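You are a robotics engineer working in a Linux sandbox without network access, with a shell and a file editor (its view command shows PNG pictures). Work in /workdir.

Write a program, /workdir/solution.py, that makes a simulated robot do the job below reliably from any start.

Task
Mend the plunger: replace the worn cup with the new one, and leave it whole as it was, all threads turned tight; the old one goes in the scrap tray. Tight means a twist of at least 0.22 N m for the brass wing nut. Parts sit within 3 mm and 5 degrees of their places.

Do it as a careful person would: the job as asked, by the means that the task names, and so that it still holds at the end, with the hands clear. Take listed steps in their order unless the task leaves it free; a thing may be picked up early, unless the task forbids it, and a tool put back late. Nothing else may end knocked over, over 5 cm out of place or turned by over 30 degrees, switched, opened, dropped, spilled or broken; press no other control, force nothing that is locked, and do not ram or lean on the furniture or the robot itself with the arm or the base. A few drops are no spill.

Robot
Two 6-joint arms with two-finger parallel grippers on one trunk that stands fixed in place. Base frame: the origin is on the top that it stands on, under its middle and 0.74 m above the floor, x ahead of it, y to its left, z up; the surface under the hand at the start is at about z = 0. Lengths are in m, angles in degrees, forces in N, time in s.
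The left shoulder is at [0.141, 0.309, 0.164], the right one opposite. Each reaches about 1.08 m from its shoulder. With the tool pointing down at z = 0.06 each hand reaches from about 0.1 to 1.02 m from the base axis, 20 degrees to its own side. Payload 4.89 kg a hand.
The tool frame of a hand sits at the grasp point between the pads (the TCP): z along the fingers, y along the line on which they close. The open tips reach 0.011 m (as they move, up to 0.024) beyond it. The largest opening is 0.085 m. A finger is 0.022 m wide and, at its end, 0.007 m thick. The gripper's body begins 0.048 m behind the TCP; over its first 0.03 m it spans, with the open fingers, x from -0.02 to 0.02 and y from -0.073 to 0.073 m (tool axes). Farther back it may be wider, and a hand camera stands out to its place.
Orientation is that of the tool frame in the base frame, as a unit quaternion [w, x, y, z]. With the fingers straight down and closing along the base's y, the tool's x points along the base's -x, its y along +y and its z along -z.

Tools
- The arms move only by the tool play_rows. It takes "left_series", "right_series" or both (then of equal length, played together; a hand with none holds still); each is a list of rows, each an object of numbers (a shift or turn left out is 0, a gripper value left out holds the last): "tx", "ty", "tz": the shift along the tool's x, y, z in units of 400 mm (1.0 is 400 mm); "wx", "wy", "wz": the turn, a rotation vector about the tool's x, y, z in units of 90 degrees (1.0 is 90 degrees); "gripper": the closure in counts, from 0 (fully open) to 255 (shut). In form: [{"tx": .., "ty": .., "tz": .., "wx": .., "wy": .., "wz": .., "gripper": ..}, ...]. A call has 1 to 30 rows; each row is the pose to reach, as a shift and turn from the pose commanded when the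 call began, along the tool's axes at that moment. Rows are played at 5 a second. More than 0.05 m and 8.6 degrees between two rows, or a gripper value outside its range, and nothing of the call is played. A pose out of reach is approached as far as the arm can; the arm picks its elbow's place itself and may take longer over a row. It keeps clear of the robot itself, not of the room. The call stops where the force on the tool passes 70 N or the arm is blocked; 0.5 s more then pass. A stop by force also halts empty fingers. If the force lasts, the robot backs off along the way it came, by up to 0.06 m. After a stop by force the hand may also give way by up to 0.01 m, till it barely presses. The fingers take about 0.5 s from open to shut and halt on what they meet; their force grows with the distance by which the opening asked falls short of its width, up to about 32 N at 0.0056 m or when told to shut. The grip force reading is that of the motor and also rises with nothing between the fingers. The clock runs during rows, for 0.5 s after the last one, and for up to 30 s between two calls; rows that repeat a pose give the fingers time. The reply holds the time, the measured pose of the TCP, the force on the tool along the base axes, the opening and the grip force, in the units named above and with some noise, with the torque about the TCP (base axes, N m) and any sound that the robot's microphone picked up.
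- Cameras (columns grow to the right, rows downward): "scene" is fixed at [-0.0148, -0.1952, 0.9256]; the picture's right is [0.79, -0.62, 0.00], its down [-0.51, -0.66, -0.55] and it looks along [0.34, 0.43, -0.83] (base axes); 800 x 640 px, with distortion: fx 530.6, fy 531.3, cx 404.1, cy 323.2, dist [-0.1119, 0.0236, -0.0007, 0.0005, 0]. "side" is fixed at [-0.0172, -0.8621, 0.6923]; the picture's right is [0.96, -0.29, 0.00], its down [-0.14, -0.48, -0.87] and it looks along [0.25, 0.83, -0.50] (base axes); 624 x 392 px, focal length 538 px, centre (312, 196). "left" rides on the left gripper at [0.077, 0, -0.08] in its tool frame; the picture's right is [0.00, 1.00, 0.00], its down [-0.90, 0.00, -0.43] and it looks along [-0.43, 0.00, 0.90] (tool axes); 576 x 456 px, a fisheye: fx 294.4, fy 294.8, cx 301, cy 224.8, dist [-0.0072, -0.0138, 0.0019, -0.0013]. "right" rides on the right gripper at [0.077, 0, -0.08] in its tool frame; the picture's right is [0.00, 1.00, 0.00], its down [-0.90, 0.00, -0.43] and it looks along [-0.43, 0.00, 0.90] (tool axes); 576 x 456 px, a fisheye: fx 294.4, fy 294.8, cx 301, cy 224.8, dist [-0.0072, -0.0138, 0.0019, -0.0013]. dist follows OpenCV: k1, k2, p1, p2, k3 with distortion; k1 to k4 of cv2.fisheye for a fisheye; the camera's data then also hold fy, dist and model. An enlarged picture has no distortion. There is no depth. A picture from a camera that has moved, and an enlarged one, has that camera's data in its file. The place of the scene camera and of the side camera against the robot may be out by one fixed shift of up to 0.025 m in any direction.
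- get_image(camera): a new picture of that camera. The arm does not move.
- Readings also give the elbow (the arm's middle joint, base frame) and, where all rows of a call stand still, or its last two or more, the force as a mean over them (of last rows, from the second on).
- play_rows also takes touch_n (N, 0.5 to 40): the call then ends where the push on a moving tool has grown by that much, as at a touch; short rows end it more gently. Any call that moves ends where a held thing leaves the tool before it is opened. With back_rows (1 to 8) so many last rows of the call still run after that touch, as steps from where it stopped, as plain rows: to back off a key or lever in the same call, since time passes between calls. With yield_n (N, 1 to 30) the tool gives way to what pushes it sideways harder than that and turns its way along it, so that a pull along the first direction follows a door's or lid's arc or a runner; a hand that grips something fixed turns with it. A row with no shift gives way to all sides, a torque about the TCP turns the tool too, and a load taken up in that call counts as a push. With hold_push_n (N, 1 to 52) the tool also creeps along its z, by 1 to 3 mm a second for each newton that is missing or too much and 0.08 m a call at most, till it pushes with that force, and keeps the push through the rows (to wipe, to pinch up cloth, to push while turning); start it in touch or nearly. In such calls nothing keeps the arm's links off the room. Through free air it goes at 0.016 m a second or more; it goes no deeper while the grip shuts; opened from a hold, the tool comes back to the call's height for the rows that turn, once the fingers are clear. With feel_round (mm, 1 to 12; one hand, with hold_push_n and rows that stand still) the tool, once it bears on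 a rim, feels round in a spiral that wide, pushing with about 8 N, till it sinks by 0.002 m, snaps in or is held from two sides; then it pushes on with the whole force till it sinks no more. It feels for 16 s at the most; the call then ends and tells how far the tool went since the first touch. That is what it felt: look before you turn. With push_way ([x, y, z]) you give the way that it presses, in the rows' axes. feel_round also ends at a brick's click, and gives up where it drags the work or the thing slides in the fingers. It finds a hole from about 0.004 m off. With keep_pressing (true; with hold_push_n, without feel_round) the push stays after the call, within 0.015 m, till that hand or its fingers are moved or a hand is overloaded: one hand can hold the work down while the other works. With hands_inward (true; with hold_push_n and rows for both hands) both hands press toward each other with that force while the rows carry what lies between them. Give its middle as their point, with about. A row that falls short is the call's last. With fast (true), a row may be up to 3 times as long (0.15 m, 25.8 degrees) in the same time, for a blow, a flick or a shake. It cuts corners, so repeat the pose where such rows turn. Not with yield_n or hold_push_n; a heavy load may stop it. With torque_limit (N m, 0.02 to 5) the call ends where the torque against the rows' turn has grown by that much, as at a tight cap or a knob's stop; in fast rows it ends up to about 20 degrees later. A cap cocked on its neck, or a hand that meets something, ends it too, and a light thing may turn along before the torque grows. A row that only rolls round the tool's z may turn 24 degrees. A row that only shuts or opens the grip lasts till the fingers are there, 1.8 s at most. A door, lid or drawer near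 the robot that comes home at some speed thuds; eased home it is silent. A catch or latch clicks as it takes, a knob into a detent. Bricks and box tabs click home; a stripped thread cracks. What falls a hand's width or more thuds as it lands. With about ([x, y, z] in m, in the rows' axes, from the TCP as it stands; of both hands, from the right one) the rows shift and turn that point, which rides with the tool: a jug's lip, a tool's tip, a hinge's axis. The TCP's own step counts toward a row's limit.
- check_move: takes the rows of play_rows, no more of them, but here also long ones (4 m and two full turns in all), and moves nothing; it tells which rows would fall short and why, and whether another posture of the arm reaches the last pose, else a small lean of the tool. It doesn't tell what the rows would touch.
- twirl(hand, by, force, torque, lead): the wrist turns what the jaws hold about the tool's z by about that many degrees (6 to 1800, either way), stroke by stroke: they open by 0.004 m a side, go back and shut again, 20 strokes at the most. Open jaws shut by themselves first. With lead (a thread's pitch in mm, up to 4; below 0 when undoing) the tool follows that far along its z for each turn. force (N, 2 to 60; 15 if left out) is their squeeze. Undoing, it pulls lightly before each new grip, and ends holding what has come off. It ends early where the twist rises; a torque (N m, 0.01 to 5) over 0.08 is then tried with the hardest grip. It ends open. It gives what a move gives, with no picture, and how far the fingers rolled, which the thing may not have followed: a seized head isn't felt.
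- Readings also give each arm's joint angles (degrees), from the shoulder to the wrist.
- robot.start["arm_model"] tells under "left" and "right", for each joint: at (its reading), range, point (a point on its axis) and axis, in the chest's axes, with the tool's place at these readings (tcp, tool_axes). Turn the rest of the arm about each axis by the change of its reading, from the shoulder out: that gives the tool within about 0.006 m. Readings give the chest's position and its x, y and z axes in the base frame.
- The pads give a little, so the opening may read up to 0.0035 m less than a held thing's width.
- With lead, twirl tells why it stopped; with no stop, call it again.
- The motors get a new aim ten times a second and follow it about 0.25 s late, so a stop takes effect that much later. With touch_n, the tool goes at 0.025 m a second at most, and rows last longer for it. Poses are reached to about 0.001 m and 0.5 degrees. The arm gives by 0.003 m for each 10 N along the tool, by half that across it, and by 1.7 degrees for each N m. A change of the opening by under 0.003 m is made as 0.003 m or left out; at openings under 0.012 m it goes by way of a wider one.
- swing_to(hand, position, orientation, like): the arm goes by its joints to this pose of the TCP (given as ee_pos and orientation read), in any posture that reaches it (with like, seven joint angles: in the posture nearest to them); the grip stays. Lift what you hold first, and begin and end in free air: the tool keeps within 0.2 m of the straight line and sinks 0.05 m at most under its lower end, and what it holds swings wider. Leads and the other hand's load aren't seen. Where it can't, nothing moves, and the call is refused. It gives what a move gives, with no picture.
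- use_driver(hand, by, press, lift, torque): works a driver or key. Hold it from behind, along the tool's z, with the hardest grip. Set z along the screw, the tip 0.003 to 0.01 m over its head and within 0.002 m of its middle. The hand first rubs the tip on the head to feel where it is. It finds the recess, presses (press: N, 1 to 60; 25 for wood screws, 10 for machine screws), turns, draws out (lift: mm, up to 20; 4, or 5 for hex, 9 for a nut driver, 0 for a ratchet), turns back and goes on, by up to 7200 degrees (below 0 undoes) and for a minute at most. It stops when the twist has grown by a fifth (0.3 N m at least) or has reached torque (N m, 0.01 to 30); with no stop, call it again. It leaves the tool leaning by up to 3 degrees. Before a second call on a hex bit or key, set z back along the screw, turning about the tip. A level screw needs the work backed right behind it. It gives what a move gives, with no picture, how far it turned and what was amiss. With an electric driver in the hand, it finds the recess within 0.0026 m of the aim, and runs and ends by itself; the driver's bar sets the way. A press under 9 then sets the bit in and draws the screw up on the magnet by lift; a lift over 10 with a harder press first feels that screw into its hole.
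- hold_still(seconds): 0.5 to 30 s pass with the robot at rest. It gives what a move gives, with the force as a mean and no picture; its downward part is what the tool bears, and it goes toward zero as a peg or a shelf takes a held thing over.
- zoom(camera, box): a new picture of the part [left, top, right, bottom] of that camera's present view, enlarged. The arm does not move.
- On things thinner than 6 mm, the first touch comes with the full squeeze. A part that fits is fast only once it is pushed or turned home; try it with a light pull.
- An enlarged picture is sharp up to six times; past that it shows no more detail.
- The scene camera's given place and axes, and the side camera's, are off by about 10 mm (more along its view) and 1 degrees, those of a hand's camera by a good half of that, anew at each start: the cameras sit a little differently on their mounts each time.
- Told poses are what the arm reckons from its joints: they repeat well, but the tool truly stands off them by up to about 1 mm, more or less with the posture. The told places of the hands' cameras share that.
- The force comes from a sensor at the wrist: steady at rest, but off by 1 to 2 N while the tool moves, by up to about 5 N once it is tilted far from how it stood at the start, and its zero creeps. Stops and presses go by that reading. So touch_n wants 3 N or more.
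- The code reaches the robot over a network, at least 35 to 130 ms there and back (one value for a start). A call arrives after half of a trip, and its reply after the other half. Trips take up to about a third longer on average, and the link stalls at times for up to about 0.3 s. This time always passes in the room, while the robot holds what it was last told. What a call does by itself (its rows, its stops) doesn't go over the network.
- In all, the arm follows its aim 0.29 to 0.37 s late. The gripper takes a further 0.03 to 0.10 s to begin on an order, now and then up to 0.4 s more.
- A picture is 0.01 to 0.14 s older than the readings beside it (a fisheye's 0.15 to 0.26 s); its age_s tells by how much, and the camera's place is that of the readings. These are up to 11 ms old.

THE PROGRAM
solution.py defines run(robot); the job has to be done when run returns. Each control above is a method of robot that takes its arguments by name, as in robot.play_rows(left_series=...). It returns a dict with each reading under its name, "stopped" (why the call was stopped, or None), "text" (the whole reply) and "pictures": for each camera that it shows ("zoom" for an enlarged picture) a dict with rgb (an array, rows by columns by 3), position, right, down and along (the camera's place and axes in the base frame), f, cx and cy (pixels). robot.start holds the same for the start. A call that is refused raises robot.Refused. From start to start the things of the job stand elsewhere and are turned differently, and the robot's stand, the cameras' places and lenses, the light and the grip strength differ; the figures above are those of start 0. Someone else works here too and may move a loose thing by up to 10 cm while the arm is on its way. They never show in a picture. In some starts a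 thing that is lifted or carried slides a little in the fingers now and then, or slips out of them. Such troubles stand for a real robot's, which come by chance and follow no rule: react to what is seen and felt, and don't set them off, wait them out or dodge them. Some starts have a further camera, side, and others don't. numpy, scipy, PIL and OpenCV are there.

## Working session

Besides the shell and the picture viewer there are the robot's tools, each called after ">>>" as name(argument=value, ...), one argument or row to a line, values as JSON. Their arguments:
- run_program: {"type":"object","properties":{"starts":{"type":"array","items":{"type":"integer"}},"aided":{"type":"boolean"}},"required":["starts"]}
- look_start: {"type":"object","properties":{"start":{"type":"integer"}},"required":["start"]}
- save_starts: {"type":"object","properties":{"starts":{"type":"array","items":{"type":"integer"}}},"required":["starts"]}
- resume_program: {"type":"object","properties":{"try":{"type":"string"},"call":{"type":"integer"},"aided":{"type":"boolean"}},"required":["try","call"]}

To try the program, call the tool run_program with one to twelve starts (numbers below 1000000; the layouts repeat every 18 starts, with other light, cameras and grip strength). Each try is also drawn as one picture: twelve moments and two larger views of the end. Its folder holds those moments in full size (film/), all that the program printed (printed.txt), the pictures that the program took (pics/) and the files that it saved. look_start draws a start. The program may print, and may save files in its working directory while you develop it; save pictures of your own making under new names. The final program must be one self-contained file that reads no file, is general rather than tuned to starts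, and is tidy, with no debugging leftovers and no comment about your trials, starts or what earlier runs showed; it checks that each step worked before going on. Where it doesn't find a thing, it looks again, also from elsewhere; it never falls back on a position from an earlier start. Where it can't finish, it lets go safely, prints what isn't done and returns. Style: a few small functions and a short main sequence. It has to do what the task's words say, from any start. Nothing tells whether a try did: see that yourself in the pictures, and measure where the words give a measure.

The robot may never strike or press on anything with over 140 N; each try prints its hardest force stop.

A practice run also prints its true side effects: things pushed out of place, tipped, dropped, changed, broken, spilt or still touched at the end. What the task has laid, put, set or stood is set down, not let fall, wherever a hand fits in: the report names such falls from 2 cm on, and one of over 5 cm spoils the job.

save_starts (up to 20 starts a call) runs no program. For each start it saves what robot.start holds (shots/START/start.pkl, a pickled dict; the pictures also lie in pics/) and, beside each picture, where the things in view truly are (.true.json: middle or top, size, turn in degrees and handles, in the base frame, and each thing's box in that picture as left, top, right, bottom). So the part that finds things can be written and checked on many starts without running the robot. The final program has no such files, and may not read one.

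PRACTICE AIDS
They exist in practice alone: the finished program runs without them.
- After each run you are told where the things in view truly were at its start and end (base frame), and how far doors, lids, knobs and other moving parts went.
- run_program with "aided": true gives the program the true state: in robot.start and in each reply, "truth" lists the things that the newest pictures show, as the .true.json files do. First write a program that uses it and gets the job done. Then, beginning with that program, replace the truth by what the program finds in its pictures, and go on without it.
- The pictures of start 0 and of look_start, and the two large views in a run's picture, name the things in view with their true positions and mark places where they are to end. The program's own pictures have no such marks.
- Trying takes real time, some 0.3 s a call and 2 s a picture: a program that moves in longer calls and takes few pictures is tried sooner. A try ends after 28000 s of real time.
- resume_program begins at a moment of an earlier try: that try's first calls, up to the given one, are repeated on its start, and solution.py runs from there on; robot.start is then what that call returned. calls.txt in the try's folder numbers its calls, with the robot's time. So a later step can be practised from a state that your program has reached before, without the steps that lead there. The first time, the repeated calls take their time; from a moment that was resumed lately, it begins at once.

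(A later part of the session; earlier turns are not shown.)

View /tmp/m0.png

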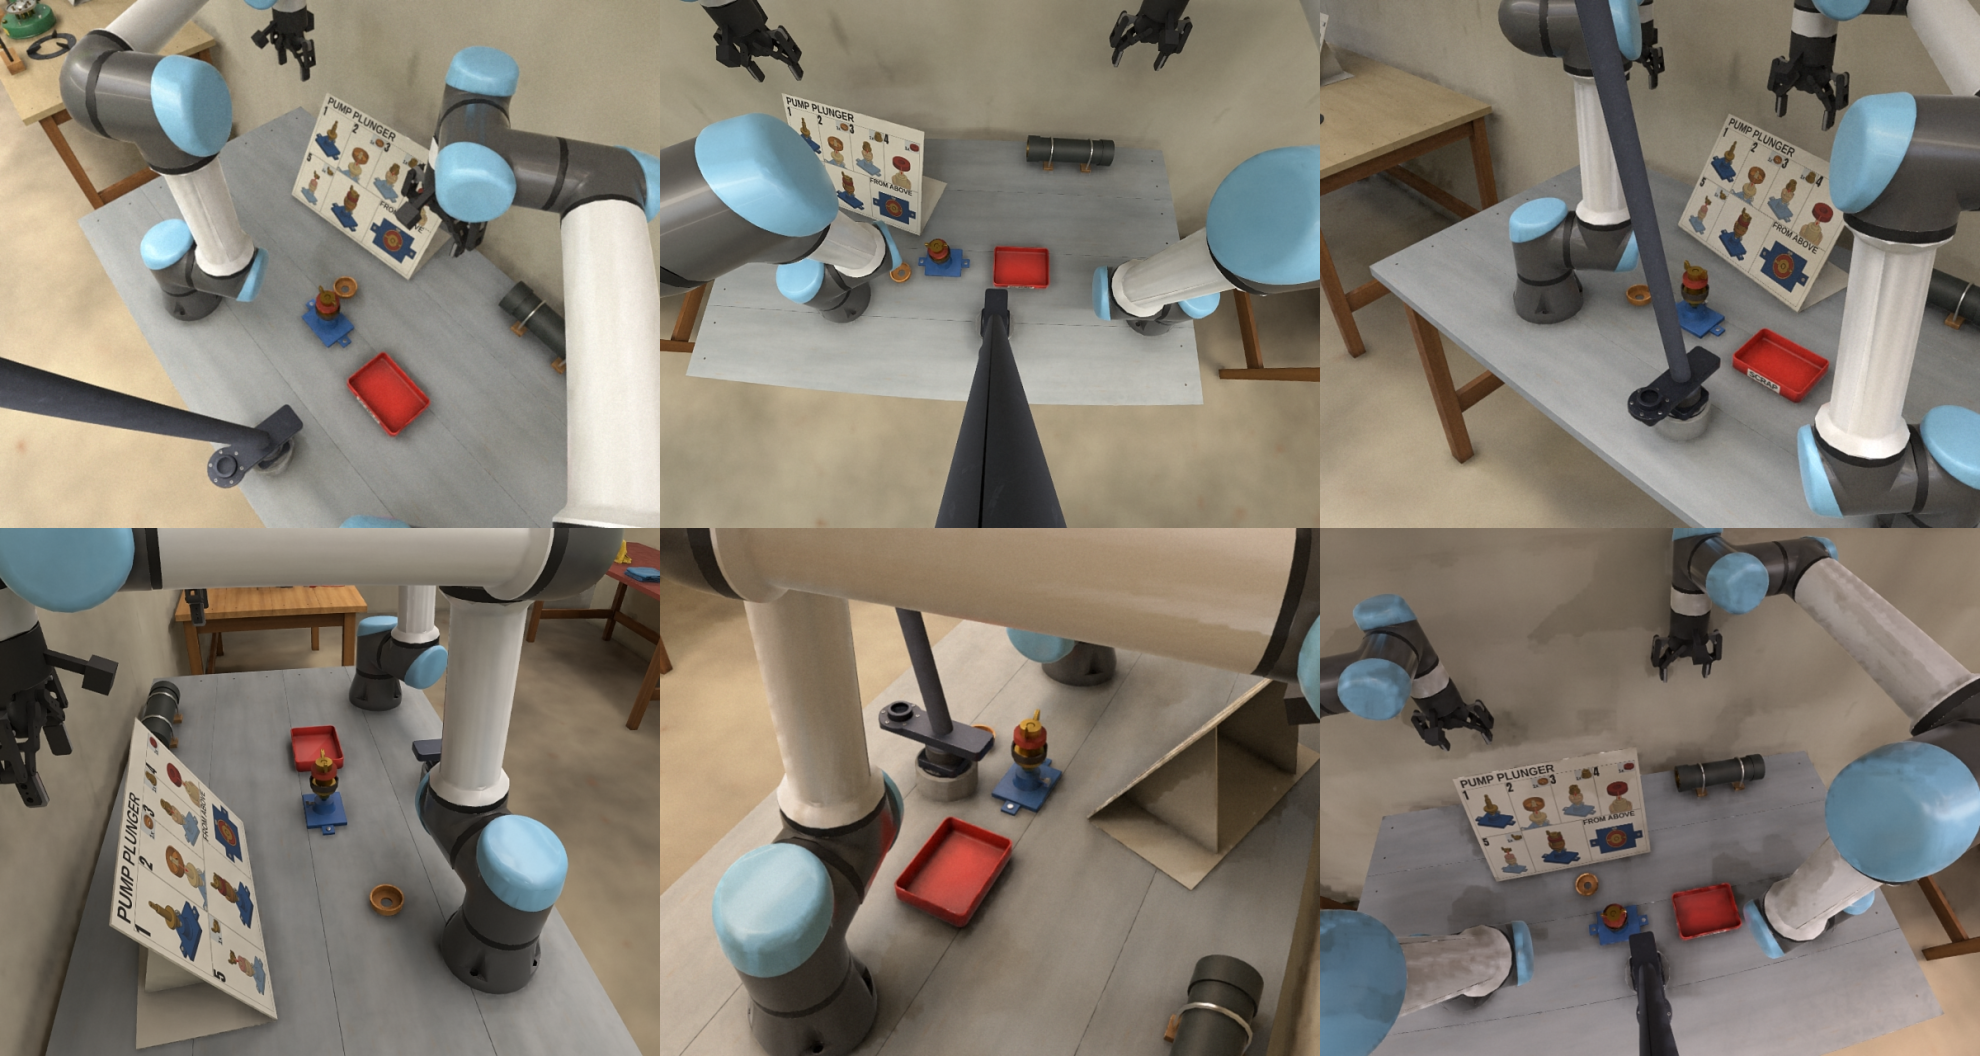

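View /tmp/m1.png

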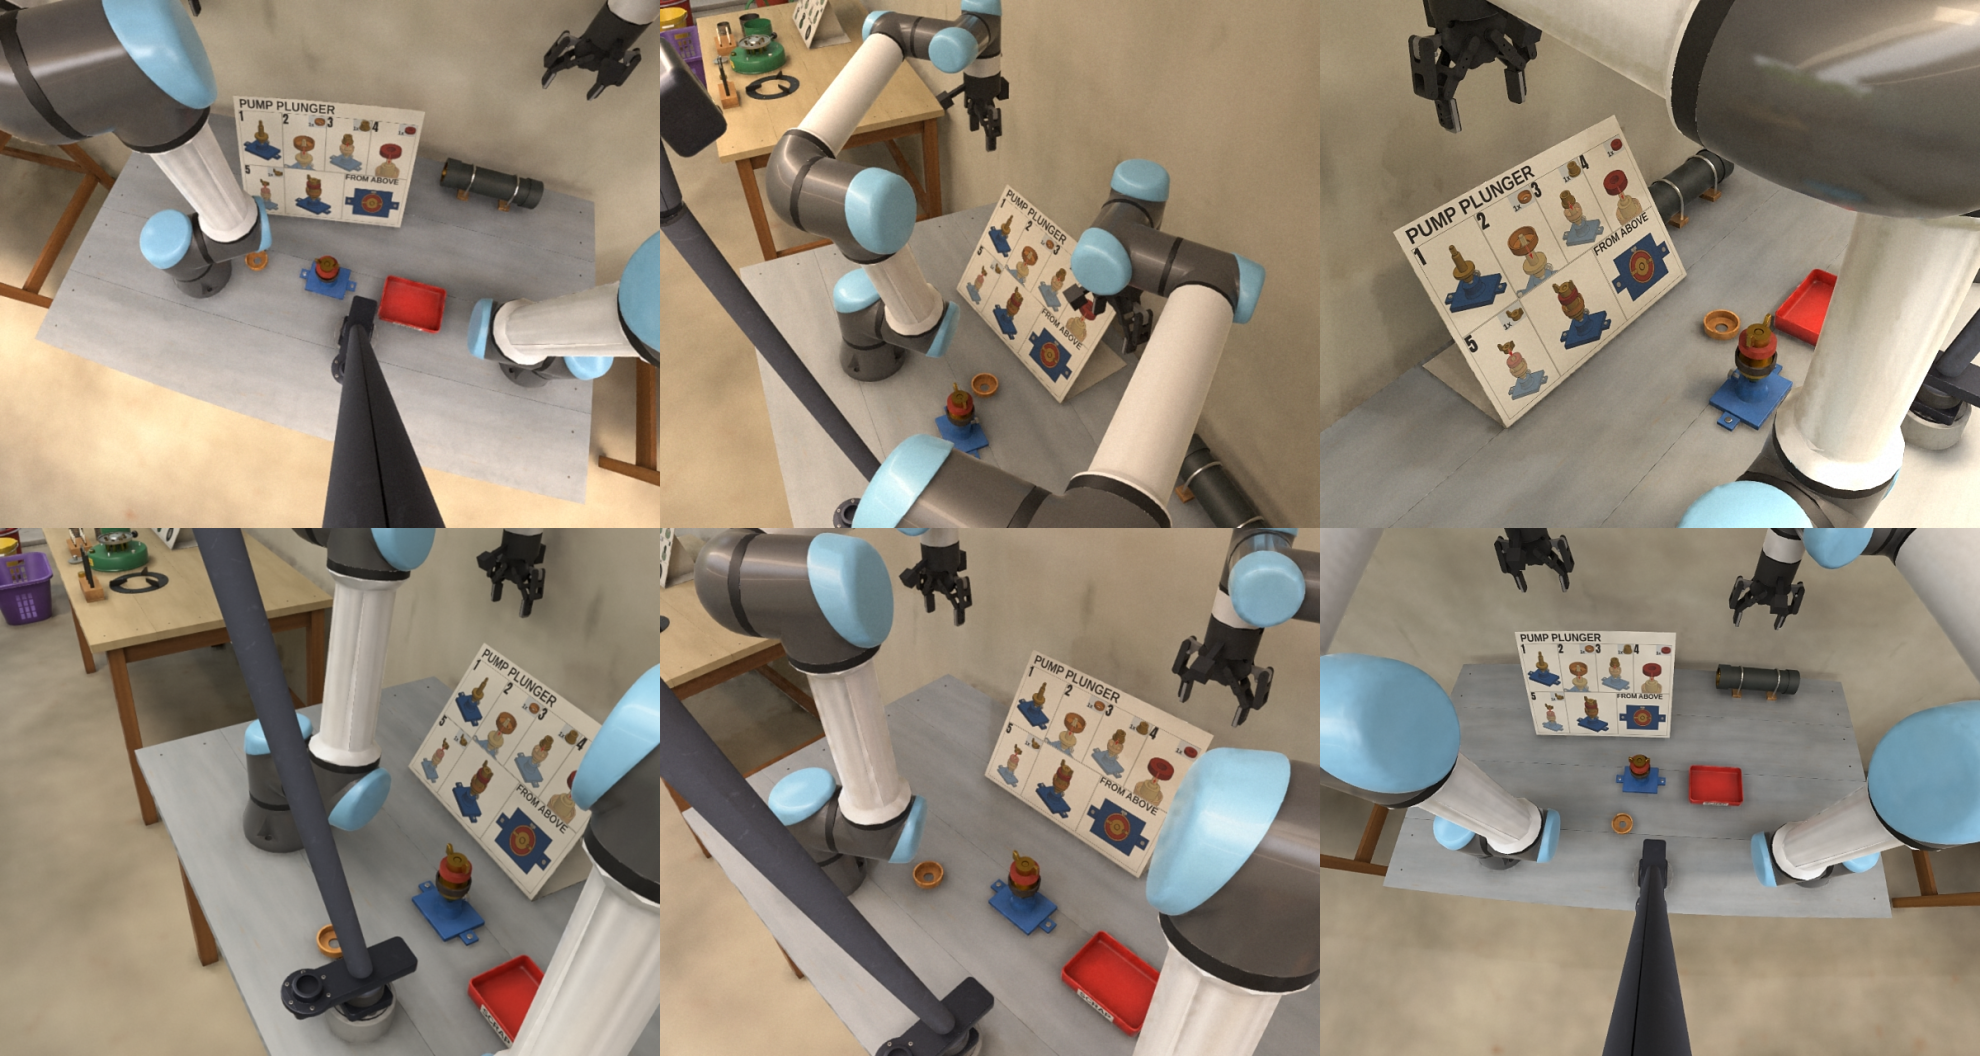

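View /tmp/m2.png

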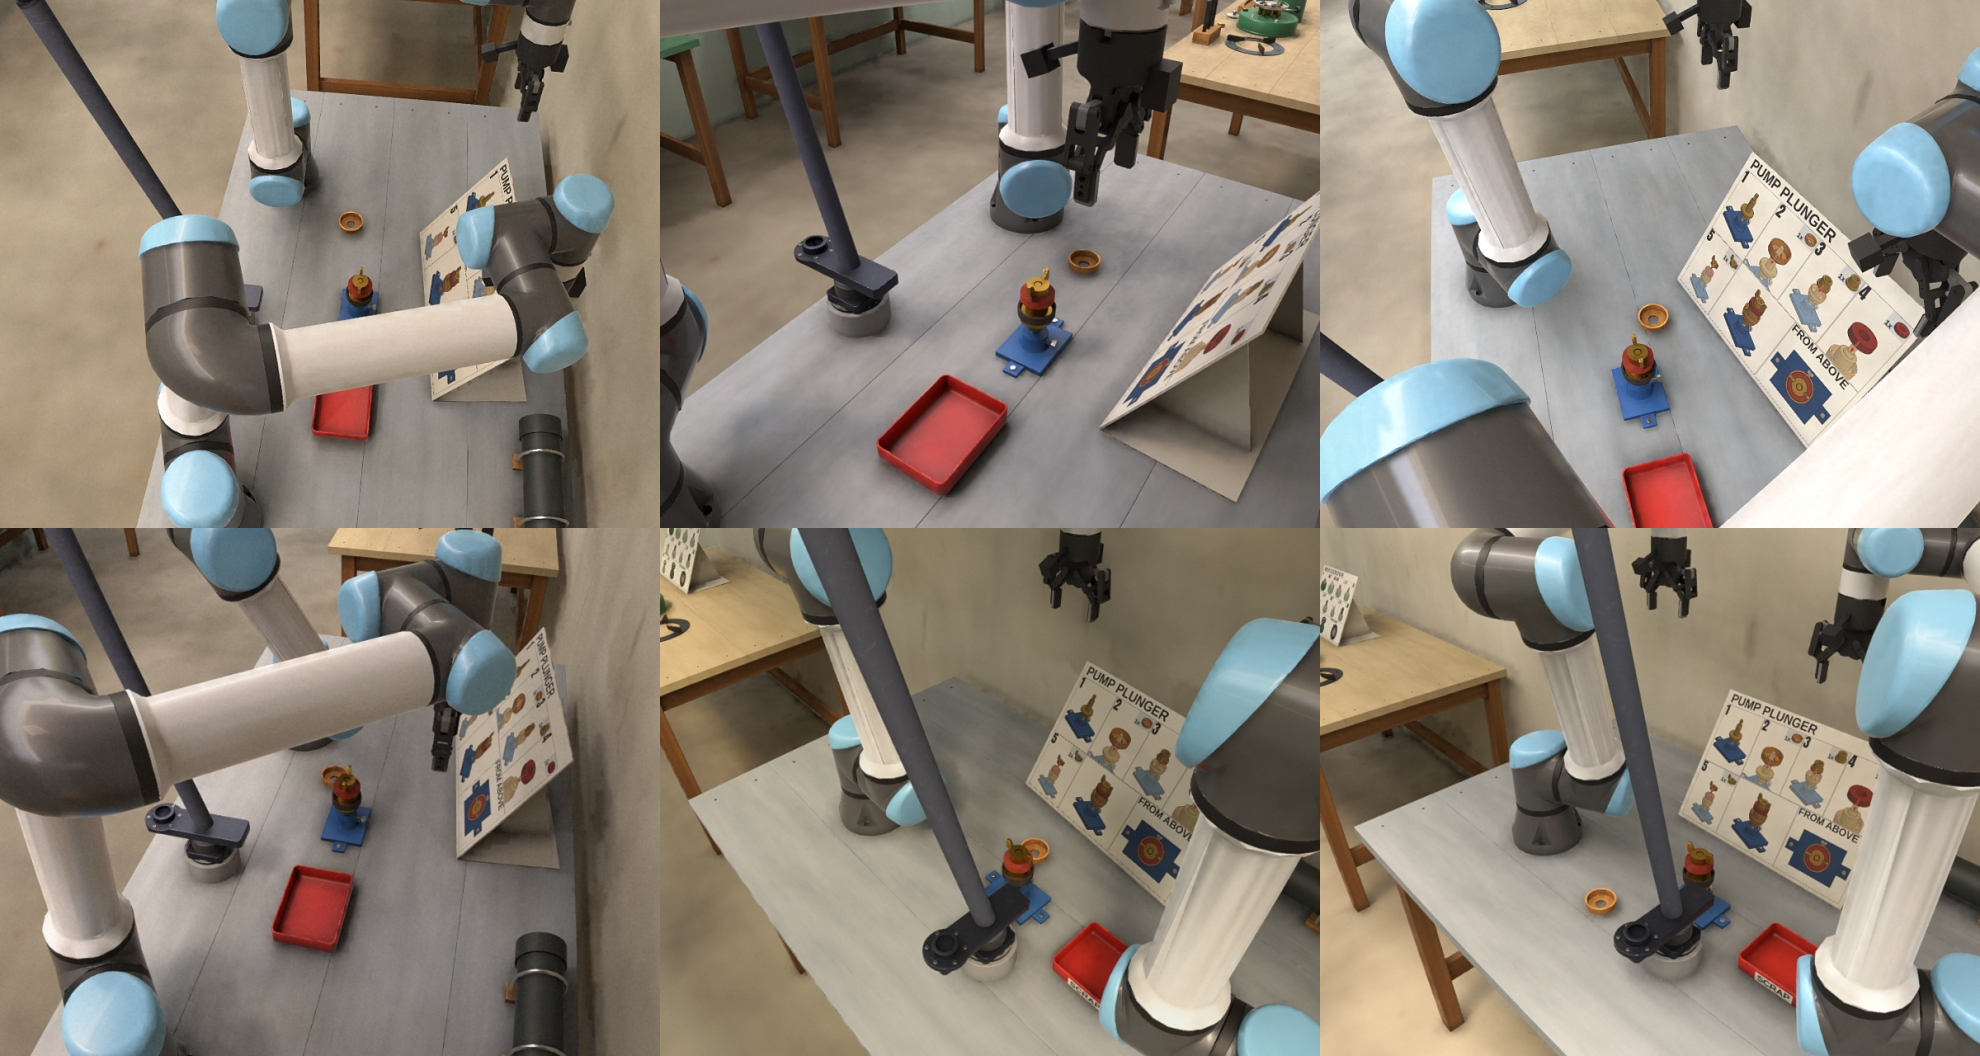

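```bash
cd /workdir; cat > solution.py <<'EOF'
import numpy as np, cv2
def project(cam, P):
    d=np.asarray(P,float)-cam['position']
    x,y,z=d@cam['right'],d@cam['down'],d@cam['along']
    return cam['cx']+cam['f']*x/z, cam['cy']+cam['f']*y/z
def run(robot):
    s=robot.start
    print(dir(robot))
    th={t['name']:t for t in s['truth']}
    cam=s['pictures']['scene']
    for box in ([80,130,450,520],[90,220,270,400],[200,150,400,330],[160,350,340,520],[320,230,460,380]):
        r=robot.zoom(camera='scene',box=box)
    u,v=project(cam,[0.22,0.1,0.08])
    r=robot.zoom(camera='scene',box=[int(u-55),int(v-55),int(u+55),int(v+55)])
    print(r['text']); print({k:(v if k!='rgb' else v.shape) for k,v in r['pictures']['zoom'].items()})
    u,v=project(cam,[0.328,0.009,0.01])
    r=robot.zoom(camera='scene',box=[int(u-45),int(v-45),int(u+45),int(v+45)])
    cam=s['pictures']['side']
    u,v=project(cam,[0.22,0.1,0.08])
    r=robot.zoom(camera='side',box=[int(u-45),int(v-45),int(u+45),int(v+45)])
EOF
```

```text
(no output)
```

>>> run_program(
  starts=[8],
  aided=true,
)

```text
start 8: the program ran to its end; ended at 0 s after 8 calls; force stops 0; side effects: none; picture: runs/002_start8/film.png
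truly, at the start (base frame, m): new cup middle [0.328, 0.009, 0.009], turned 15.0 degrees; brass follower middle [0.22, 0.1, 0.084], turned -90.0 degrees; red valve ring middle [0.22, 0.1, 0.104], turned -90.0 degrees; brass wing nut middle [0.22, 0.1, 0.123], turned -90.0 degrees; worn cup middle [0.22, 0.1, 0.075], turned -90.0 degrees; scrap top [0.21, -0.115, 0.004], turned -90.0 degrees; leaflet middle [0.547, 0.14, 0.133], turned -91.0 degrees
truly, at the end (base frame, m): new cup middle [0.328, 0.009, 0.009], turned 15.0 degrees; brass follower middle [0.22, 0.1, 0.084], turned -90.0 degrees; red valve ring middle [0.22, 0.1, 0.104], turned -90.0 degrees; brass wing nut middle [0.22, 0.1, 0.123], turned -90.0 degrees; worn cup middle [0.22, 0.1, 0.075], turned -90.0 degrees; scrap top [0.21, -0.115, 0.004], turned -90.0 degrees; leaflet middle [0.547, 0.14, 0.133], turned -91.0 degrees
['Refused', '__class__', '__delattr__', '__dict__', '__dir__', '__doc__', '__eq__', '__firstlineno__', '__format__', '__ge__', '__getattr__', '__getattribute__', '__getstate__', '__gt__', '__hash__', '__init__', '__init_subclass__', '__le__', '__lt__', '__module__', '__ne__', '__new__', '__reduce__', '__reduce_ex__', '__repr__', '__setattr__', '__sizeof__', '__static_attributes__', '__str__', '__subclasshook__', '__weakref__', '_answer', '_n', 'start']
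5.70 times; it has an f, cx and cy of its own
{'position': array([-0.015 ,  0.6347,  0.6881]), 'right': array([-0.802 , -0.5974,  0.    ]), 'down': array([-0.3567,  0.4788, -0.8022]), 'along': array([ 0.4792, -0.6433, -0.597 ]), 'f': 4411.0, 'cx': -307.7, 'cy': -478.5, 'age_s': 0.09, 'rgb': (640, 800, 3)}
```

```bash
cd /workdir; ls -R runs/002_start8; cat runs/002_start8/calls.txt
```

```text
runs/002_start8:
calls.txt
film
film.png
pics
printed.txt
solution.py

runs/002_start8/film:
00_0s.png
01_0s.png
02_0s.png
03_0s.png
04_0s.png
05_0s.png
06_0s.png
07_0s.png
08_0s.png
09_0s.png
10_0s.png
11_0s.png

runs/002_start8/pics:
000_left.json
000_left.png
000_right.json
000_right.png
000_scene.json
000_scene.png
000_side.json
000_side.png
001_zoom.json
001_zoom.png
002_zoom.json
002_zoom.png
003_zoom.json
003_zoom.png
004_zoom.json
004_zoom.png
005_zoom.json
005_zoom.png
006_zoom.json
006_zoom.png
007_zoom.json
007_zoom.png
008_zoom.json
008_zoom.png
1 0.1 s zoom
2 0.1 s zoom
3 0.2 s zoom
4 0.2 s zoom
5 0.3 s zoom
6 0.4 s zoom
7 0.4 s zoom
8 0.5 s zoom
```

View /workdir/runs/002_start8/pics/001_zoom.png

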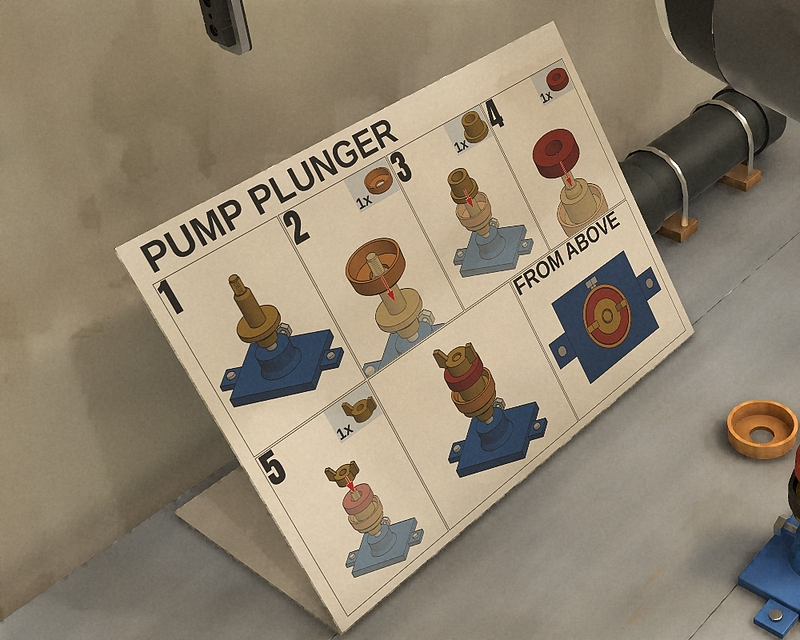

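View /workdir/runs/002_start8/pics/003_zoom.png

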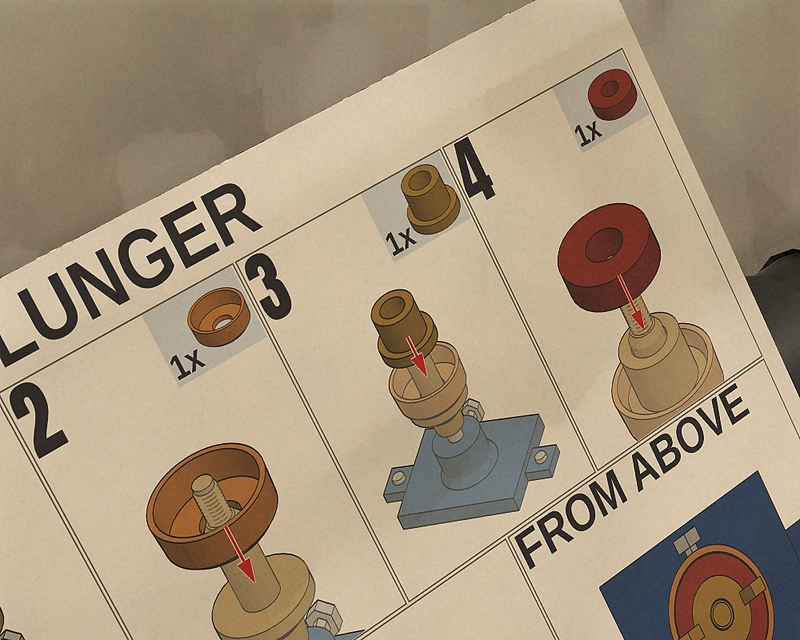

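View /workdir/runs/002_start8/pics/006_zoom.png

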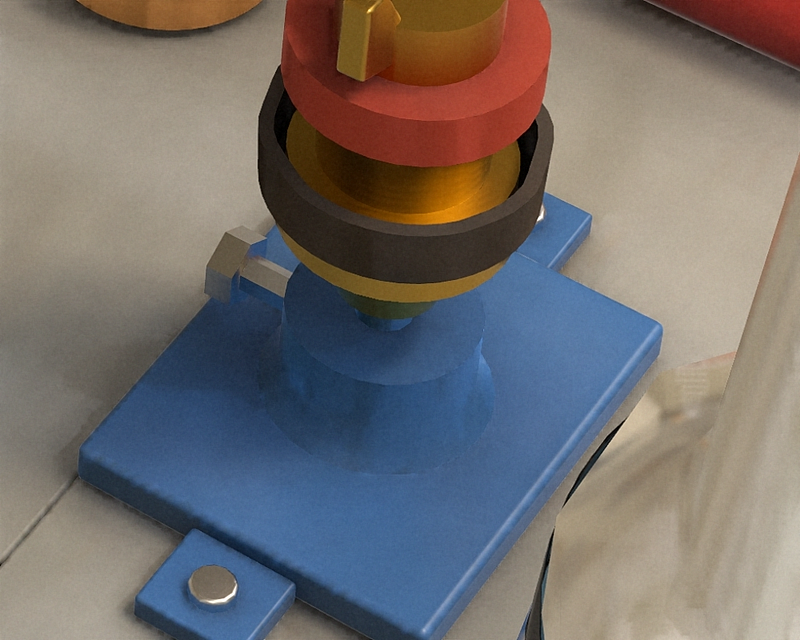

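View /workdir/runs/002_start8/pics/007_zoom.png

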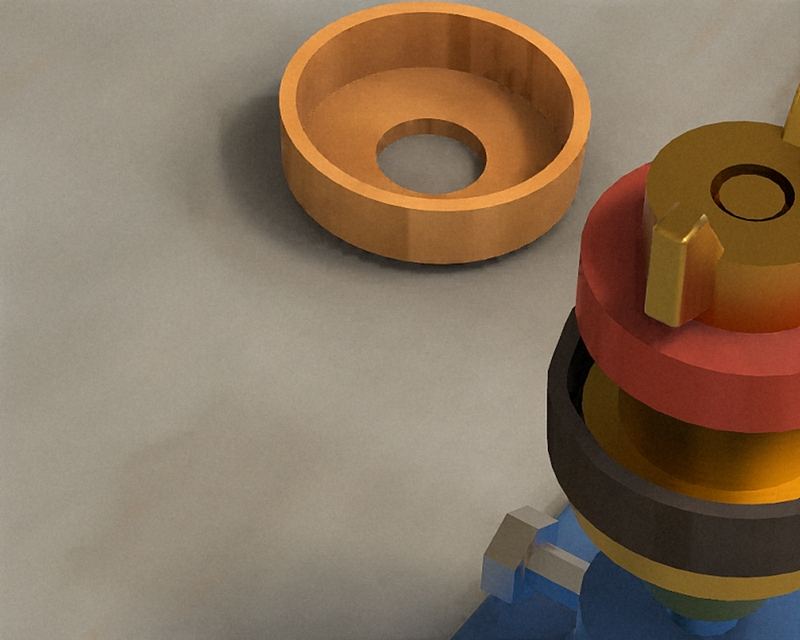

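View /workdir/runs/002_start8/pics/008_zoom.png

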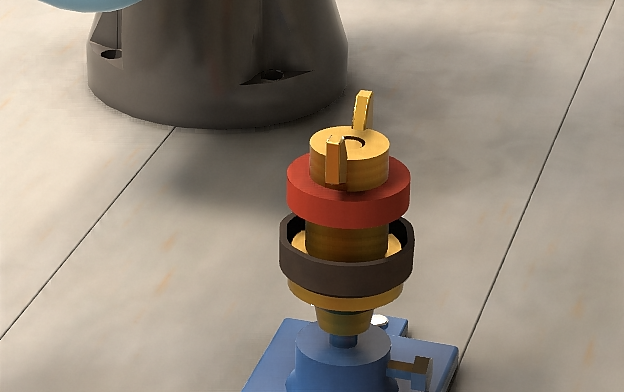

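```bash
mkdir -p /workdir/dev; cd /workdir; cat > dev/mot.py <<'EOF'
import numpy as np, cv2, pickle
from scipy.spatial.transform import Rotation as Rot
np.set_printoptions(precision=4, suppress=True)
def down(yaw):
    c,s=np.cos(np.radians(yaw)),np.sin(np.radians(yaw))
    return np.array([[c,s,0],[s,-c,0],[0,0,-1.0]])
def quat_R(q): return Rot.from_quat([q[1],q[2],q[3],q[0]]).as_matrix()
def counts(w): return float(np.clip(255*(1-w/0.085),0,255))
class Arm:
    def __init__(s,robot,side):
        s.robot,s.side=robot,side; s.note(robot.start); s.sync()
    def note(s,r):
        s.r=r; k=s.side
        s.p=np.array(r[k+'_ee_pos']); s.R=quat_R(r[k+'_orientation']); s.F=np.array(r[k+'_ft_force']); s.T=np.array(r[k+'_ft_torque'])
        s.w=r[k+'_gripper_width']; s.q=np.array(r[k+'_joint angles'])
    def sync(s): s.cp,s.cR=s.p.copy(),s.R.copy()
    @property
    def yaw(s):
        y=np.degrees(np.arctan2(s.cR[1,0],s.cR[0,0])); ref=180+s.q[0]-s.q[6] if s.side=='right' else 180-s.q[0]+s.q[6]
        return y+360*round((ref-y)/360)
    def rows(s,poses,grip=None):
        out=[]
        for p,R in poses:
            t=s.cR.T@(p-s.cp)/0.4; w=Rot.from_matrix(s.cR.T@R).as_rotvec()/(np.pi/2)
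            row=dict(zip(('tx','ty','tz','wx','wy','wz'),map(float,(*t,*w))))
            if grip is not None: row['gripper']=grip
            out.append(row)
        return out
    def play(s,poses,grip=None,tag='',**kw):
        r=s.robot.play_rows(**{s.side+'_series':s.rows(poses,grip)},**kw); s.note(r)
        s.cp,s.cR=poses[-1]
        err=s.p-s.cp
        if r['stopped']: s.sync()
        s.show(tag,err); return r
    def show(s,tag,err=np.zeros(3)):
        r=s.r
        print(f"[{r['clock']:.1f}] {s.side} {tag} p={s.p} err={err*1000} yaw={np.degrees(np.arctan2(s.R[1,0],s.R[0,0]))%360:.1f} z={s.R[:2,2]} F={s.F} T={s.T} w={s.w} gf={r[s.side+'_gripper_force']} j1,7={s.q[[0,6]]} stop={r['stopped']}")
        extra=[l for l in r['text'].split('\n') if not l.startswith(('left_','right_','clock','chest'))]
        if extra: print('    ',extra)
    def go(s,p=None,yaw=None,step=0.04,turn=8.0,grip=None,tag='go',**kw):
        p0,y0=s.cp.copy(),s.yaw
        p=p0 if p is None else np.array(p,float); yaw=y0 if yaw is None else yaw
        n=int(max(1,np.ceil(np.linalg.norm(p-p0)/step),np.ceil(abs(yaw-y0)/turn)))
        poses=[(p0+(p-p0)*k/n,down(y0+(yaw-y0)*k/n)) for k in range(1,n+1)]
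        per=max(1,min(30,int(170/max(1e-6,abs(yaw-y0)/n))))
        for i in range(0,n,per):
            r=s.play(poses[i:i+per],grip,tag,**kw)
            if r['stopped']: break
        return r
    def grip(s,w): return s.play([(s.cp,s.cR)],counts(w),'grip')
    def still(s,t=0.5):
        s.note(s.robot.hold_still(seconds=t)); s.show('still',s.p-s.cp)
def park_left(robot):
    L=Arm(robot,'left'); base=np.array([0.06,0.42])
    L.go([*L.cp[:2],0.45])
    v=L.cp[:2]-base; r0=np.linalg.norm(v); a0=np.degrees(np.arctan2(v[1],v[0])); y0=L.yaw
    a1=115; n=int(np.ceil((a1-a0)/5))
    poses=[]
    for k in range(1,n+1):
        a=np.radians(a0+(a1-a0)*k/n); r=r0+(0.42-r0)*k/n
        poses.append((np.array([*(base+r*np.array([np.cos(a),np.sin(a)])),0.45]),down(y0+(a1-a0)*k/n)))
    L.play(poses,tag='park')
def truth(r): return {t['name']:t for t in r.get('truth',[])}
EOF
cat dev/mot.py > solution.py; cat >> solution.py <<'EOF'
def run(robot):
    th=truth(robot.start); P=np.array(th['brass wing nut']['centre'][:2])
    park_left(robot)
    A=Arm(robot,'right')
    A.go([*A.cp[:2],0.40])
    A.go([0.27,0.08,0.40],180)
    r=robot.get_image(camera='right'); print(list(r.keys())); print(r['text'])
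    A.go([*P,0.20],180)
    for yaw in (180,270,360,90):
        A.go(None,yaw,turn=8); A.still()
        robot.get_image(camera='right')
        robot.zoom(camera='right',box=[301-75,205-75,301+75,205+45])
    A.go([*P,0.122],step=0.02); A.still()
    robot.get_image(camera='right')
    A.grip(0); A.still()
    robot.get_image(camera='right')
    for k in range(6):
        A.go(None,A.yaw+2,turn=1,tag='undo')
    for k in range(6):
        A.go(None,A.yaw+15,turn=8,tag='undo')
    robot.get_image(camera='right')
EOF
```

```text
(no output)
```

>>> run_program(
  starts=[4],
  aided=true,
)

```text
start 4: the program ran to its end; ended at 51 s after 42 calls; force stops 0; side effects: pl valve is still touched; pl nut is still touched; picture: runs/003_start4/film.png
truly, at the start (base frame, m): new cup middle [-0.002, 0.111, 0.009], turned 153.0 degrees; brass follower middle [0.12, 0.05, 0.084], turned -90.0 degrees; red valve ring middle [0.12, 0.05, 0.104], turned -90.0 degrees; brass wing nut middle [0.12, 0.05, 0.123], turned -90.0 degrees; worn cup middle [0.12, 0.05, 0.075], turned -90.0 degrees; scrap top [0.11, -0.165, 0.004], turned -90.0 degrees; leaflet middle [0.39, 0.192, 0.133], turned -108.0 degrees
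truly, at the end (base frame, m): new cup middle [-0.002, 0.111, 0.009], turned 153.0 degrees; brass follower middle [0.12, 0.05, 0.084], turned -79.0 degrees; red valve ring middle [0.119, 0.05, 0.104], turned -62.0 degrees; brass wing nut middle [0.12, 0.05, 0.123], turned -46.0 degrees; worn cup middle [0.12, 0.05, 0.075], turned -89.0 degrees; scrap top [0.11, -0.165, 0.004], turned -90.0 degrees; scrap tray middle [0.11, -0.165, 0.015], turned -90.0 degrees; leaflet middle [0.39, 0.192, 0.133], turned -108.0 degrees
ight undo p=[0.1203 0.0491 0.1231] err=[ 0.3 -0.9  1.1] yaw=95.4 z=[ 0.0031 -0.0055] F=[ 2.4 -2.3  3.9] T=[ 0.03  0.07 -0.27] w=0.0496 gf=30.9 j1,7=[ 66.3 151. ] stop=None
     ["right joints allow a turn about the tool's z of: [20.0, -320.0]"]
[42.8] right undo p=[0.1203 0.049  0.123 ] err=[ 0.3 -1.   1. ] yaw=97.7 z=[ 0.0015 -0.0013] F=[ 1.9 -2.9  3.8] T=[-0.13  0.02 -0.18] w=0.0496 gf=30.2 j1,7=[ 66.3 148.6] stop=None
     ["right joints allow a turn about the tool's z of: [20.0, -320.0]"]
[43.8] right undo p=[0.1203 0.0491 0.1229] err=[ 0.3 -0.9  0.9] yaw=99.7 z=[ 0.0015 -0.0013] F=[ 1.6 -2.8  3.7] T=[-0.03 -0.04 -0.1 ] w=0.0492 gf=29.4 j1,7=[ 66.3 146.6] stop=None
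     ["right joints allow a turn about the tool's z of: [20.0, -320.0]"]
[44.8] right undo p=[0.1203 0.0486 0.1227] err=[ 0.3 -1.4  0.7] yaw=101.8 z=[0.0056 0.0006] F=[ 3.2 -0.1  2.5] T=[-0.03 -0.05 -0.06] w=0.0488 gf=28.6 j1,7=[ 66.3 144.5] stop=None
     ["right joints allow a turn about the tool's z of: [30.0, -320.0]"]
[45.8] right undo p=[0.1205 0.0492 0.1221] err=[ 0.5 -0.8  0.1] yaw=115.7 z=[ 0.0034 -0.0021] F=[ 4.   0.7 -0.3] T=[ 0.02 -0.05 -0.58] w=0.0496 gf=31.1 j1,7=[ 66.3 130.6] stop=None
     ["right joints allow a turn about the tool's z of: [40.0, -300.0]"]
[46.8] right undo p=[0.1205 0.05   0.1225] err=[0.5 0.  0.5] yaw=131.7 z=[ 0.002  -0.0053] F=[3.5 0.9 1.1] T=[ 0.09 -0.12 -0.06] w=0.0488 gf=29.2 j1,7=[ 66.4 114.7] stop=None
     ["right joints allow a turn about the tool's z of: [60.0, -290.0]"]
[47.8] right undo p=[0.1204 0.05   0.1226] err=[0.4 0.  0.6] yaw=145.7 z=[0.0031 0.0032] F=[ 2.4  1.7 -0.1] T=[ 0.06 -0.03 -0.6 ] w=0.0496 gf=30.9 j1,7=[ 66.3 100.6] stop=None
     ["right joints allow a turn about the tool's z of: [70.0, -270.0]"]
[48.8] right undo p=[0.1206 0.0501 0.1226] err=[0.6 0.1 0.6] yaw=161.6 z=[0.0003 0.002 ] F=[3.3 2.  1.1] T=[-0.03  0.01 -0.14] w=0.05 gf=30.3 j1,7=[66.2 84.6] stop=None
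     ["right joints allow a turn about the tool's z of: [90.0, -260.0]"]
[49.9] right undo p=[0.1198 0.0496 0.1226] err=[-0.2 -0.4  0.6] yaw=176.9 z=[0.0001 0.002 ] F=[ 0.7 -0.2  2.7] T=[-0.04 -0.01 -0.06] w=0.0485 gf=27.7 j1,7=[66.3 69.3] stop=None
     ["right joints allow a turn about the tool's z of: [100.0, -240.0]"]
[50.9] right undo p=[0.1198 0.0498 0.1226] err=[-0.2 -0.2  0.6] yaw=192.1 z=[-0.0002  0.002 ] F=[ 0.8 -0.2  3.8] T=[-0.05  0.04 -0.07] w=0.0485 gf=27.2 j1,7=[66.3 54.1] stop=None
     ["right joints allow a turn about the tool's z of: [120.0, -230.0]"]
```

```bash
cd /workdir; cut -c1-260 runs/003_start4/printed.txt | grep -v "joints allow" | head -70; ls runs/003_start4/pics
```

```text
[1.2] left go p=[0.5022 0.2496 0.4503] err=[-0.5 -0.1  0.3] yaw=180.0 z=[0. 0.] F=[ 0.1  0.2 -0.2] T=[-0.02  0.05 -0.01] w=0.0851 gf=0.2 j1,7=[4.6 4.6] stop=None
[8.3] left park p=[-0.1168  0.801   0.4504] err=[0.6997 0.3507 0.4   ] yaw=316.0 z=[-0.0023 -0.0056] F=[ 0.1  0.  -0.4] T=[-0.01  0.03  0.01] w=0.0851 gf=0.2 j1,7=[-133.3    2.7] stop=None
[9.3] right go p=[ 0.5284 -0.187   0.4004] err=[-0.6 -0.5  0.4] yaw=179.9 z=[0.004 0.002] F=[-0.5  0.1  0.1] T=[-0.03 -0.08  0.03] w=0.0851 gf=0.1 j1,7=[11.6 11.6] stop=None
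[11.9] right go p=[0.2692 0.0799 0.4   ] err=[-0.8 -0.1  0. ] yaw=179.9 z=[ 0.004 -0.002] F=[-0.1 -0.6  0.4] T=[ 0.1  -0.02  0.  ] w=0.0851 gf=0.0 j1,7=[53.1 53.2] stop=None
['stopped', 'text', 'taken', 'truth', 'pictures']
taken
[14.0] right go p=[0.1189 0.0494 0.2006] err=[-1.1 -0.6  0.6] yaw=179.9 z=[0.004 0.002] F=[-0.1  0.1  0.7] T=[-0.01 -0.02  0.  ] w=0.0851 gf=0.1 j1,7=[66.5 66.5] stop=None
[14.8] right go p=[0.1194 0.0494 0.2   ] err=[-0.6 -0.6  0. ] yaw=179.9 z=[0.002 0.002] F=[0.1 0.1 0.4] T=[-0.01  0.    0.01] w=0.0851 gf=0.0 j1,7=[66.3 66.4] stop=None
[15.8] right still p=[0.1194 0.0494 0.2001] err=[-0.6 -0.6  0.1] yaw=179.9 z=[0.002 0.002] F=[-0.1  0.   0.2] T=[ 0.02 -0.03  0.01] w=0.0851 gf=0.1 j1,7=[66.3 66.4] stop=None
[18.9] right go p=[0.1193 0.0494 0.1998] err=[-0.7 -0.6 -0.2] yaw=270.0 z=[-0.0042  0.0014] F=[ 0.1 -0.3  0.2] T=[0.06 0.02 0.03] w=0.0851 gf=0.1 j1,7=[ 66.2 -23.7] stop=None
[20.0] right still p=[0.1193 0.0494 0.1999] err=[-0.7 -0.6 -0.1] yaw=269.8 z=[-0.0042  0.0014] F=[ 0.1 -0.3  0.4] T=[0.04 0.02 0.03] w=0.0851 gf=0.1 j1,7=[ 66.2 -23.6] stop=None
[23.1] right go p=[0.1192 0.0495 0.1996] err=[-0.8 -0.5 -0.4] yaw=0.1 z=[0. 0.] F=[ 0.  -0.1  0.6] T=[ 0.02  0.01 -0.01] w=0.0851 gf=0.0 j1,7=[  66.4 -113.7] stop=None
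[24.1] right still p=[0.1192 0.0495 0.1996] err=[-0.8 -0.5 -0.4] yaw=359.9 z=[ 0. -0.] F=[ 0.  -0.4  0.3] T=[0.07 0.02 0.  ] w=0.0851 gf=0.0 j1,7=[  66.4 -113.6] stop=None
[29.1] right go p=[0.1193 0.0494 0.2   ] err=[-0.7 -0.6  0. ] yaw=193.2 z=[-0.0005  0.004 ] F=[ 0.  -0.2  0. ] T=[ 0.02 -0.01  0.02] w=0.0851 gf=0.1 j1,7=[66.3 53.1] stop=None
[32.3] right go p=[0.1194 0.0494 0.1998] err=[-0.6 -0.6 -0.2] yaw=89.9 z=[ 0.0028 -0.    ] F=[ 0.2 -0.4  0.4] T=[0.04 0.02 0.02] w=0.0851 gf=0.0 j1,7=[ 66.4 156.5] stop=None
[33.3] right still p=[0.1194 0.0494 0.1998] err=[-0.6 -0.6 -0.2] yaw=90.2 z=[0.0028 0.    ] F=[ 0.2 -0.2  0.4] T=[0.02 0.03 0.02] w=0.0851 gf=0.1 j1,7=[ 66.4 156.3] stop=None
[34.9] right go p=[0.1196 0.0494 0.1226] err=[-0.4 -0.6  0.6] yaw=90.2 z=[ 0.0014 -0.0014] F=[0.  0.2 0.5] T=[-0.02  0.    0.03] w=0.0851 gf=0.1 j1,7=[ 66.4 156.3] stop=None
[35.9] right still p=[0.1194 0.0492 0.1226] err=[-0.6 -0.8  0.6] yaw=90.2 z=[0.0028 0.    ] F=[0.2 0.3 0.2] T=[-0.04  0.03  0.03] w=0.0851 gf=0.1 j1,7=[ 66.4 156.3] stop=None
[37.6] right grip p=[0.1202 0.0491 0.1234] err=[ 0.2 -0.9  1.4] yaw=90.0 z=[ 0.0028 -0.0028] F=[2.6 1.4 1.9] T=[ 0.06 -0.23  0.05] w=0.05 gf=31.5 j1,7=[ 66.4 156.3] stop=None
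[38.6] right still p=[0.1202 0.0491 0.1234] err=[ 0.2 -0.9  1.4] yaw=90.0 z=[ 0.0028 -0.0028] F=[2.6 1.3 2.2] T=[ 0.07 -0.25  0.01] w=0.05 gf=31.7 j1,7=[ 66.4 156.3] stop=None
[39.7] right undo p=[0.1202 0.049  0.1233] err=[ 0.2 -1.   1.3] yaw=91.2 z=[ 0.0043 -0.0014] F=[-0.1 -0.3  3.3] T=[ 0.   -0.01 -0.44] w=0.05 gf=31.8 j1,7=[ 66.4 155.2] stop=None
[40.7] right undo p=[0.1203 0.0491 0.1231] err=[ 0.3 -0.9  1.1] yaw=93.4 z=[ 0.0002 -0.0057] F=[-0.2  0.7  3. ] T=[ 0.02 -0.15 -0.34] w=0.05 gf=31.4 j1,7=[ 66.3 152.9] stop=None
[41.7] right undo p=[0.1203 0.0491 0.1231] err=[ 0.3 -0.9  1.1] yaw=95.4 z=[ 0.0031 -0.0055] F=[ 2.4 -2.3  3.9] T=[ 0.03  0.07 -0.27] w=0.0496 gf=30.9 j1,7=[ 66.3 151. ] stop=None
[42.8] right undo p=[0.1203 0.049  0.123 ] err=[ 0.3 -1.   1. ] yaw=97.7 z=[ 0.0015 -0.0013] F=[ 1.9 -2.9  3.8] T=[-0.13  0.02 -0.18] w=0.0496 gf=30.2 j1,7=[ 66.3 148.6] stop=None
[43.8] right undo p=[0.1203 0.0491 0.1229] err=[ 0.3 -0.9  0.9] yaw=99.7 z=[ 0.0015 -0.0013] F=[ 1.6 -2.8  3.7] T=[-0.03 -0.04 -0.1 ] w=0.0492 gf=29.4 j1,7=[ 66.3 146.6] stop=None
[44.8] right undo p=[0.1203 0.0486 0.1227] err=[ 0.3 -1.4  0.7] yaw=101.8 z=[0.0056 0.0006] F=[ 3.2 -0.1  2.5] T=[-0.03 -0.05 -0.06] w=0.0488 gf=28.6 j1,7=[ 66.3 144.5] stop=None
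[45.8] right undo p=[0.1205 0.0492 0.1221] err=[ 0.5 -0.8  0.1] yaw=115.7 z=[ 0.0034 -0.0021] F=[ 4.   0.7 -0.3] T=[ 0.02 -0.05 -0.58] w=0.0496 gf=31.1 j1,7=[ 66.3 130.6] stop=None
[46.8] right undo p=[0.1205 0.05   0.1225] err=[0.5 0.  0.5] yaw=131.7 z=[ 0.002  -0.0053] F=[3.5 0.9 1.1] T=[ 0.09 -0.12 -0.06] w=0.0488 gf=29.2 j1,7=[ 66.4 114.7] stop=None
[47.8] right undo p=[0.1204 0.05   0.1226] err=[0.4 0.  0.6] yaw=145.7 z=[0.0031 0.0032] F=[ 2.4  1.7 -0.1] T=[ 0.06 -0.03 -0.6 ] w=0.0496 gf=30.9 j1,7=[ 66.3 100.6] stop=None
[48.8] right undo p=[0.1206 0.0501 0.1226] err=[0.6 0.1 0.6] yaw=161.6 z=[0.0003 0.002 ] F=[3.3 2.  1.1] T=[-0.03  0.01 -0.14] w=0.05 gf=30.3 j1,7=[66.2 84.6] stop=None
[49.9] right undo p=[0.1198 0.0496 0.1226] err=[-0.2 -0.4  0.6] yaw=176.9 z=[0.0001 0.002 ] F=[ 0.7 -0.2  2.7] T=[-0.04 -0.01 -0.06] w=0.0485 gf=27.7 j1,7=[66.3 69.3] stop=None
[50.9] right undo p=[0.1198 0.0498 0.1226] err=[-0.2 -0.2  0.6] yaw=192.1 z=[-0.0002  0.002 ] F=[ 0.8 -0.2  3.8] T=[-0.05  0.04 -0.07] w=0.0485 gf=27.2 j1,7=[66.3 54.1] stop=None
000_left.json
000_left.png
000_right.json
000_right.png
000_scene.json
000_scene.png
000_side.json
000_side.png
006_right.json
006_right.png
011_right.json
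011_right.png
012_zoom.json
012_zoom.png
016_right.json
016_right.png
017_zoom.json
017_zoom.png
020_right.json
020_right.png
021_zoom.json
021_zoom.png
026_right.json
026_right.png
027_zoom.json
027_zoom.png
031_right.json
031_right.png
034_right.json
034_right.png
050_right.json
050_right.png
```

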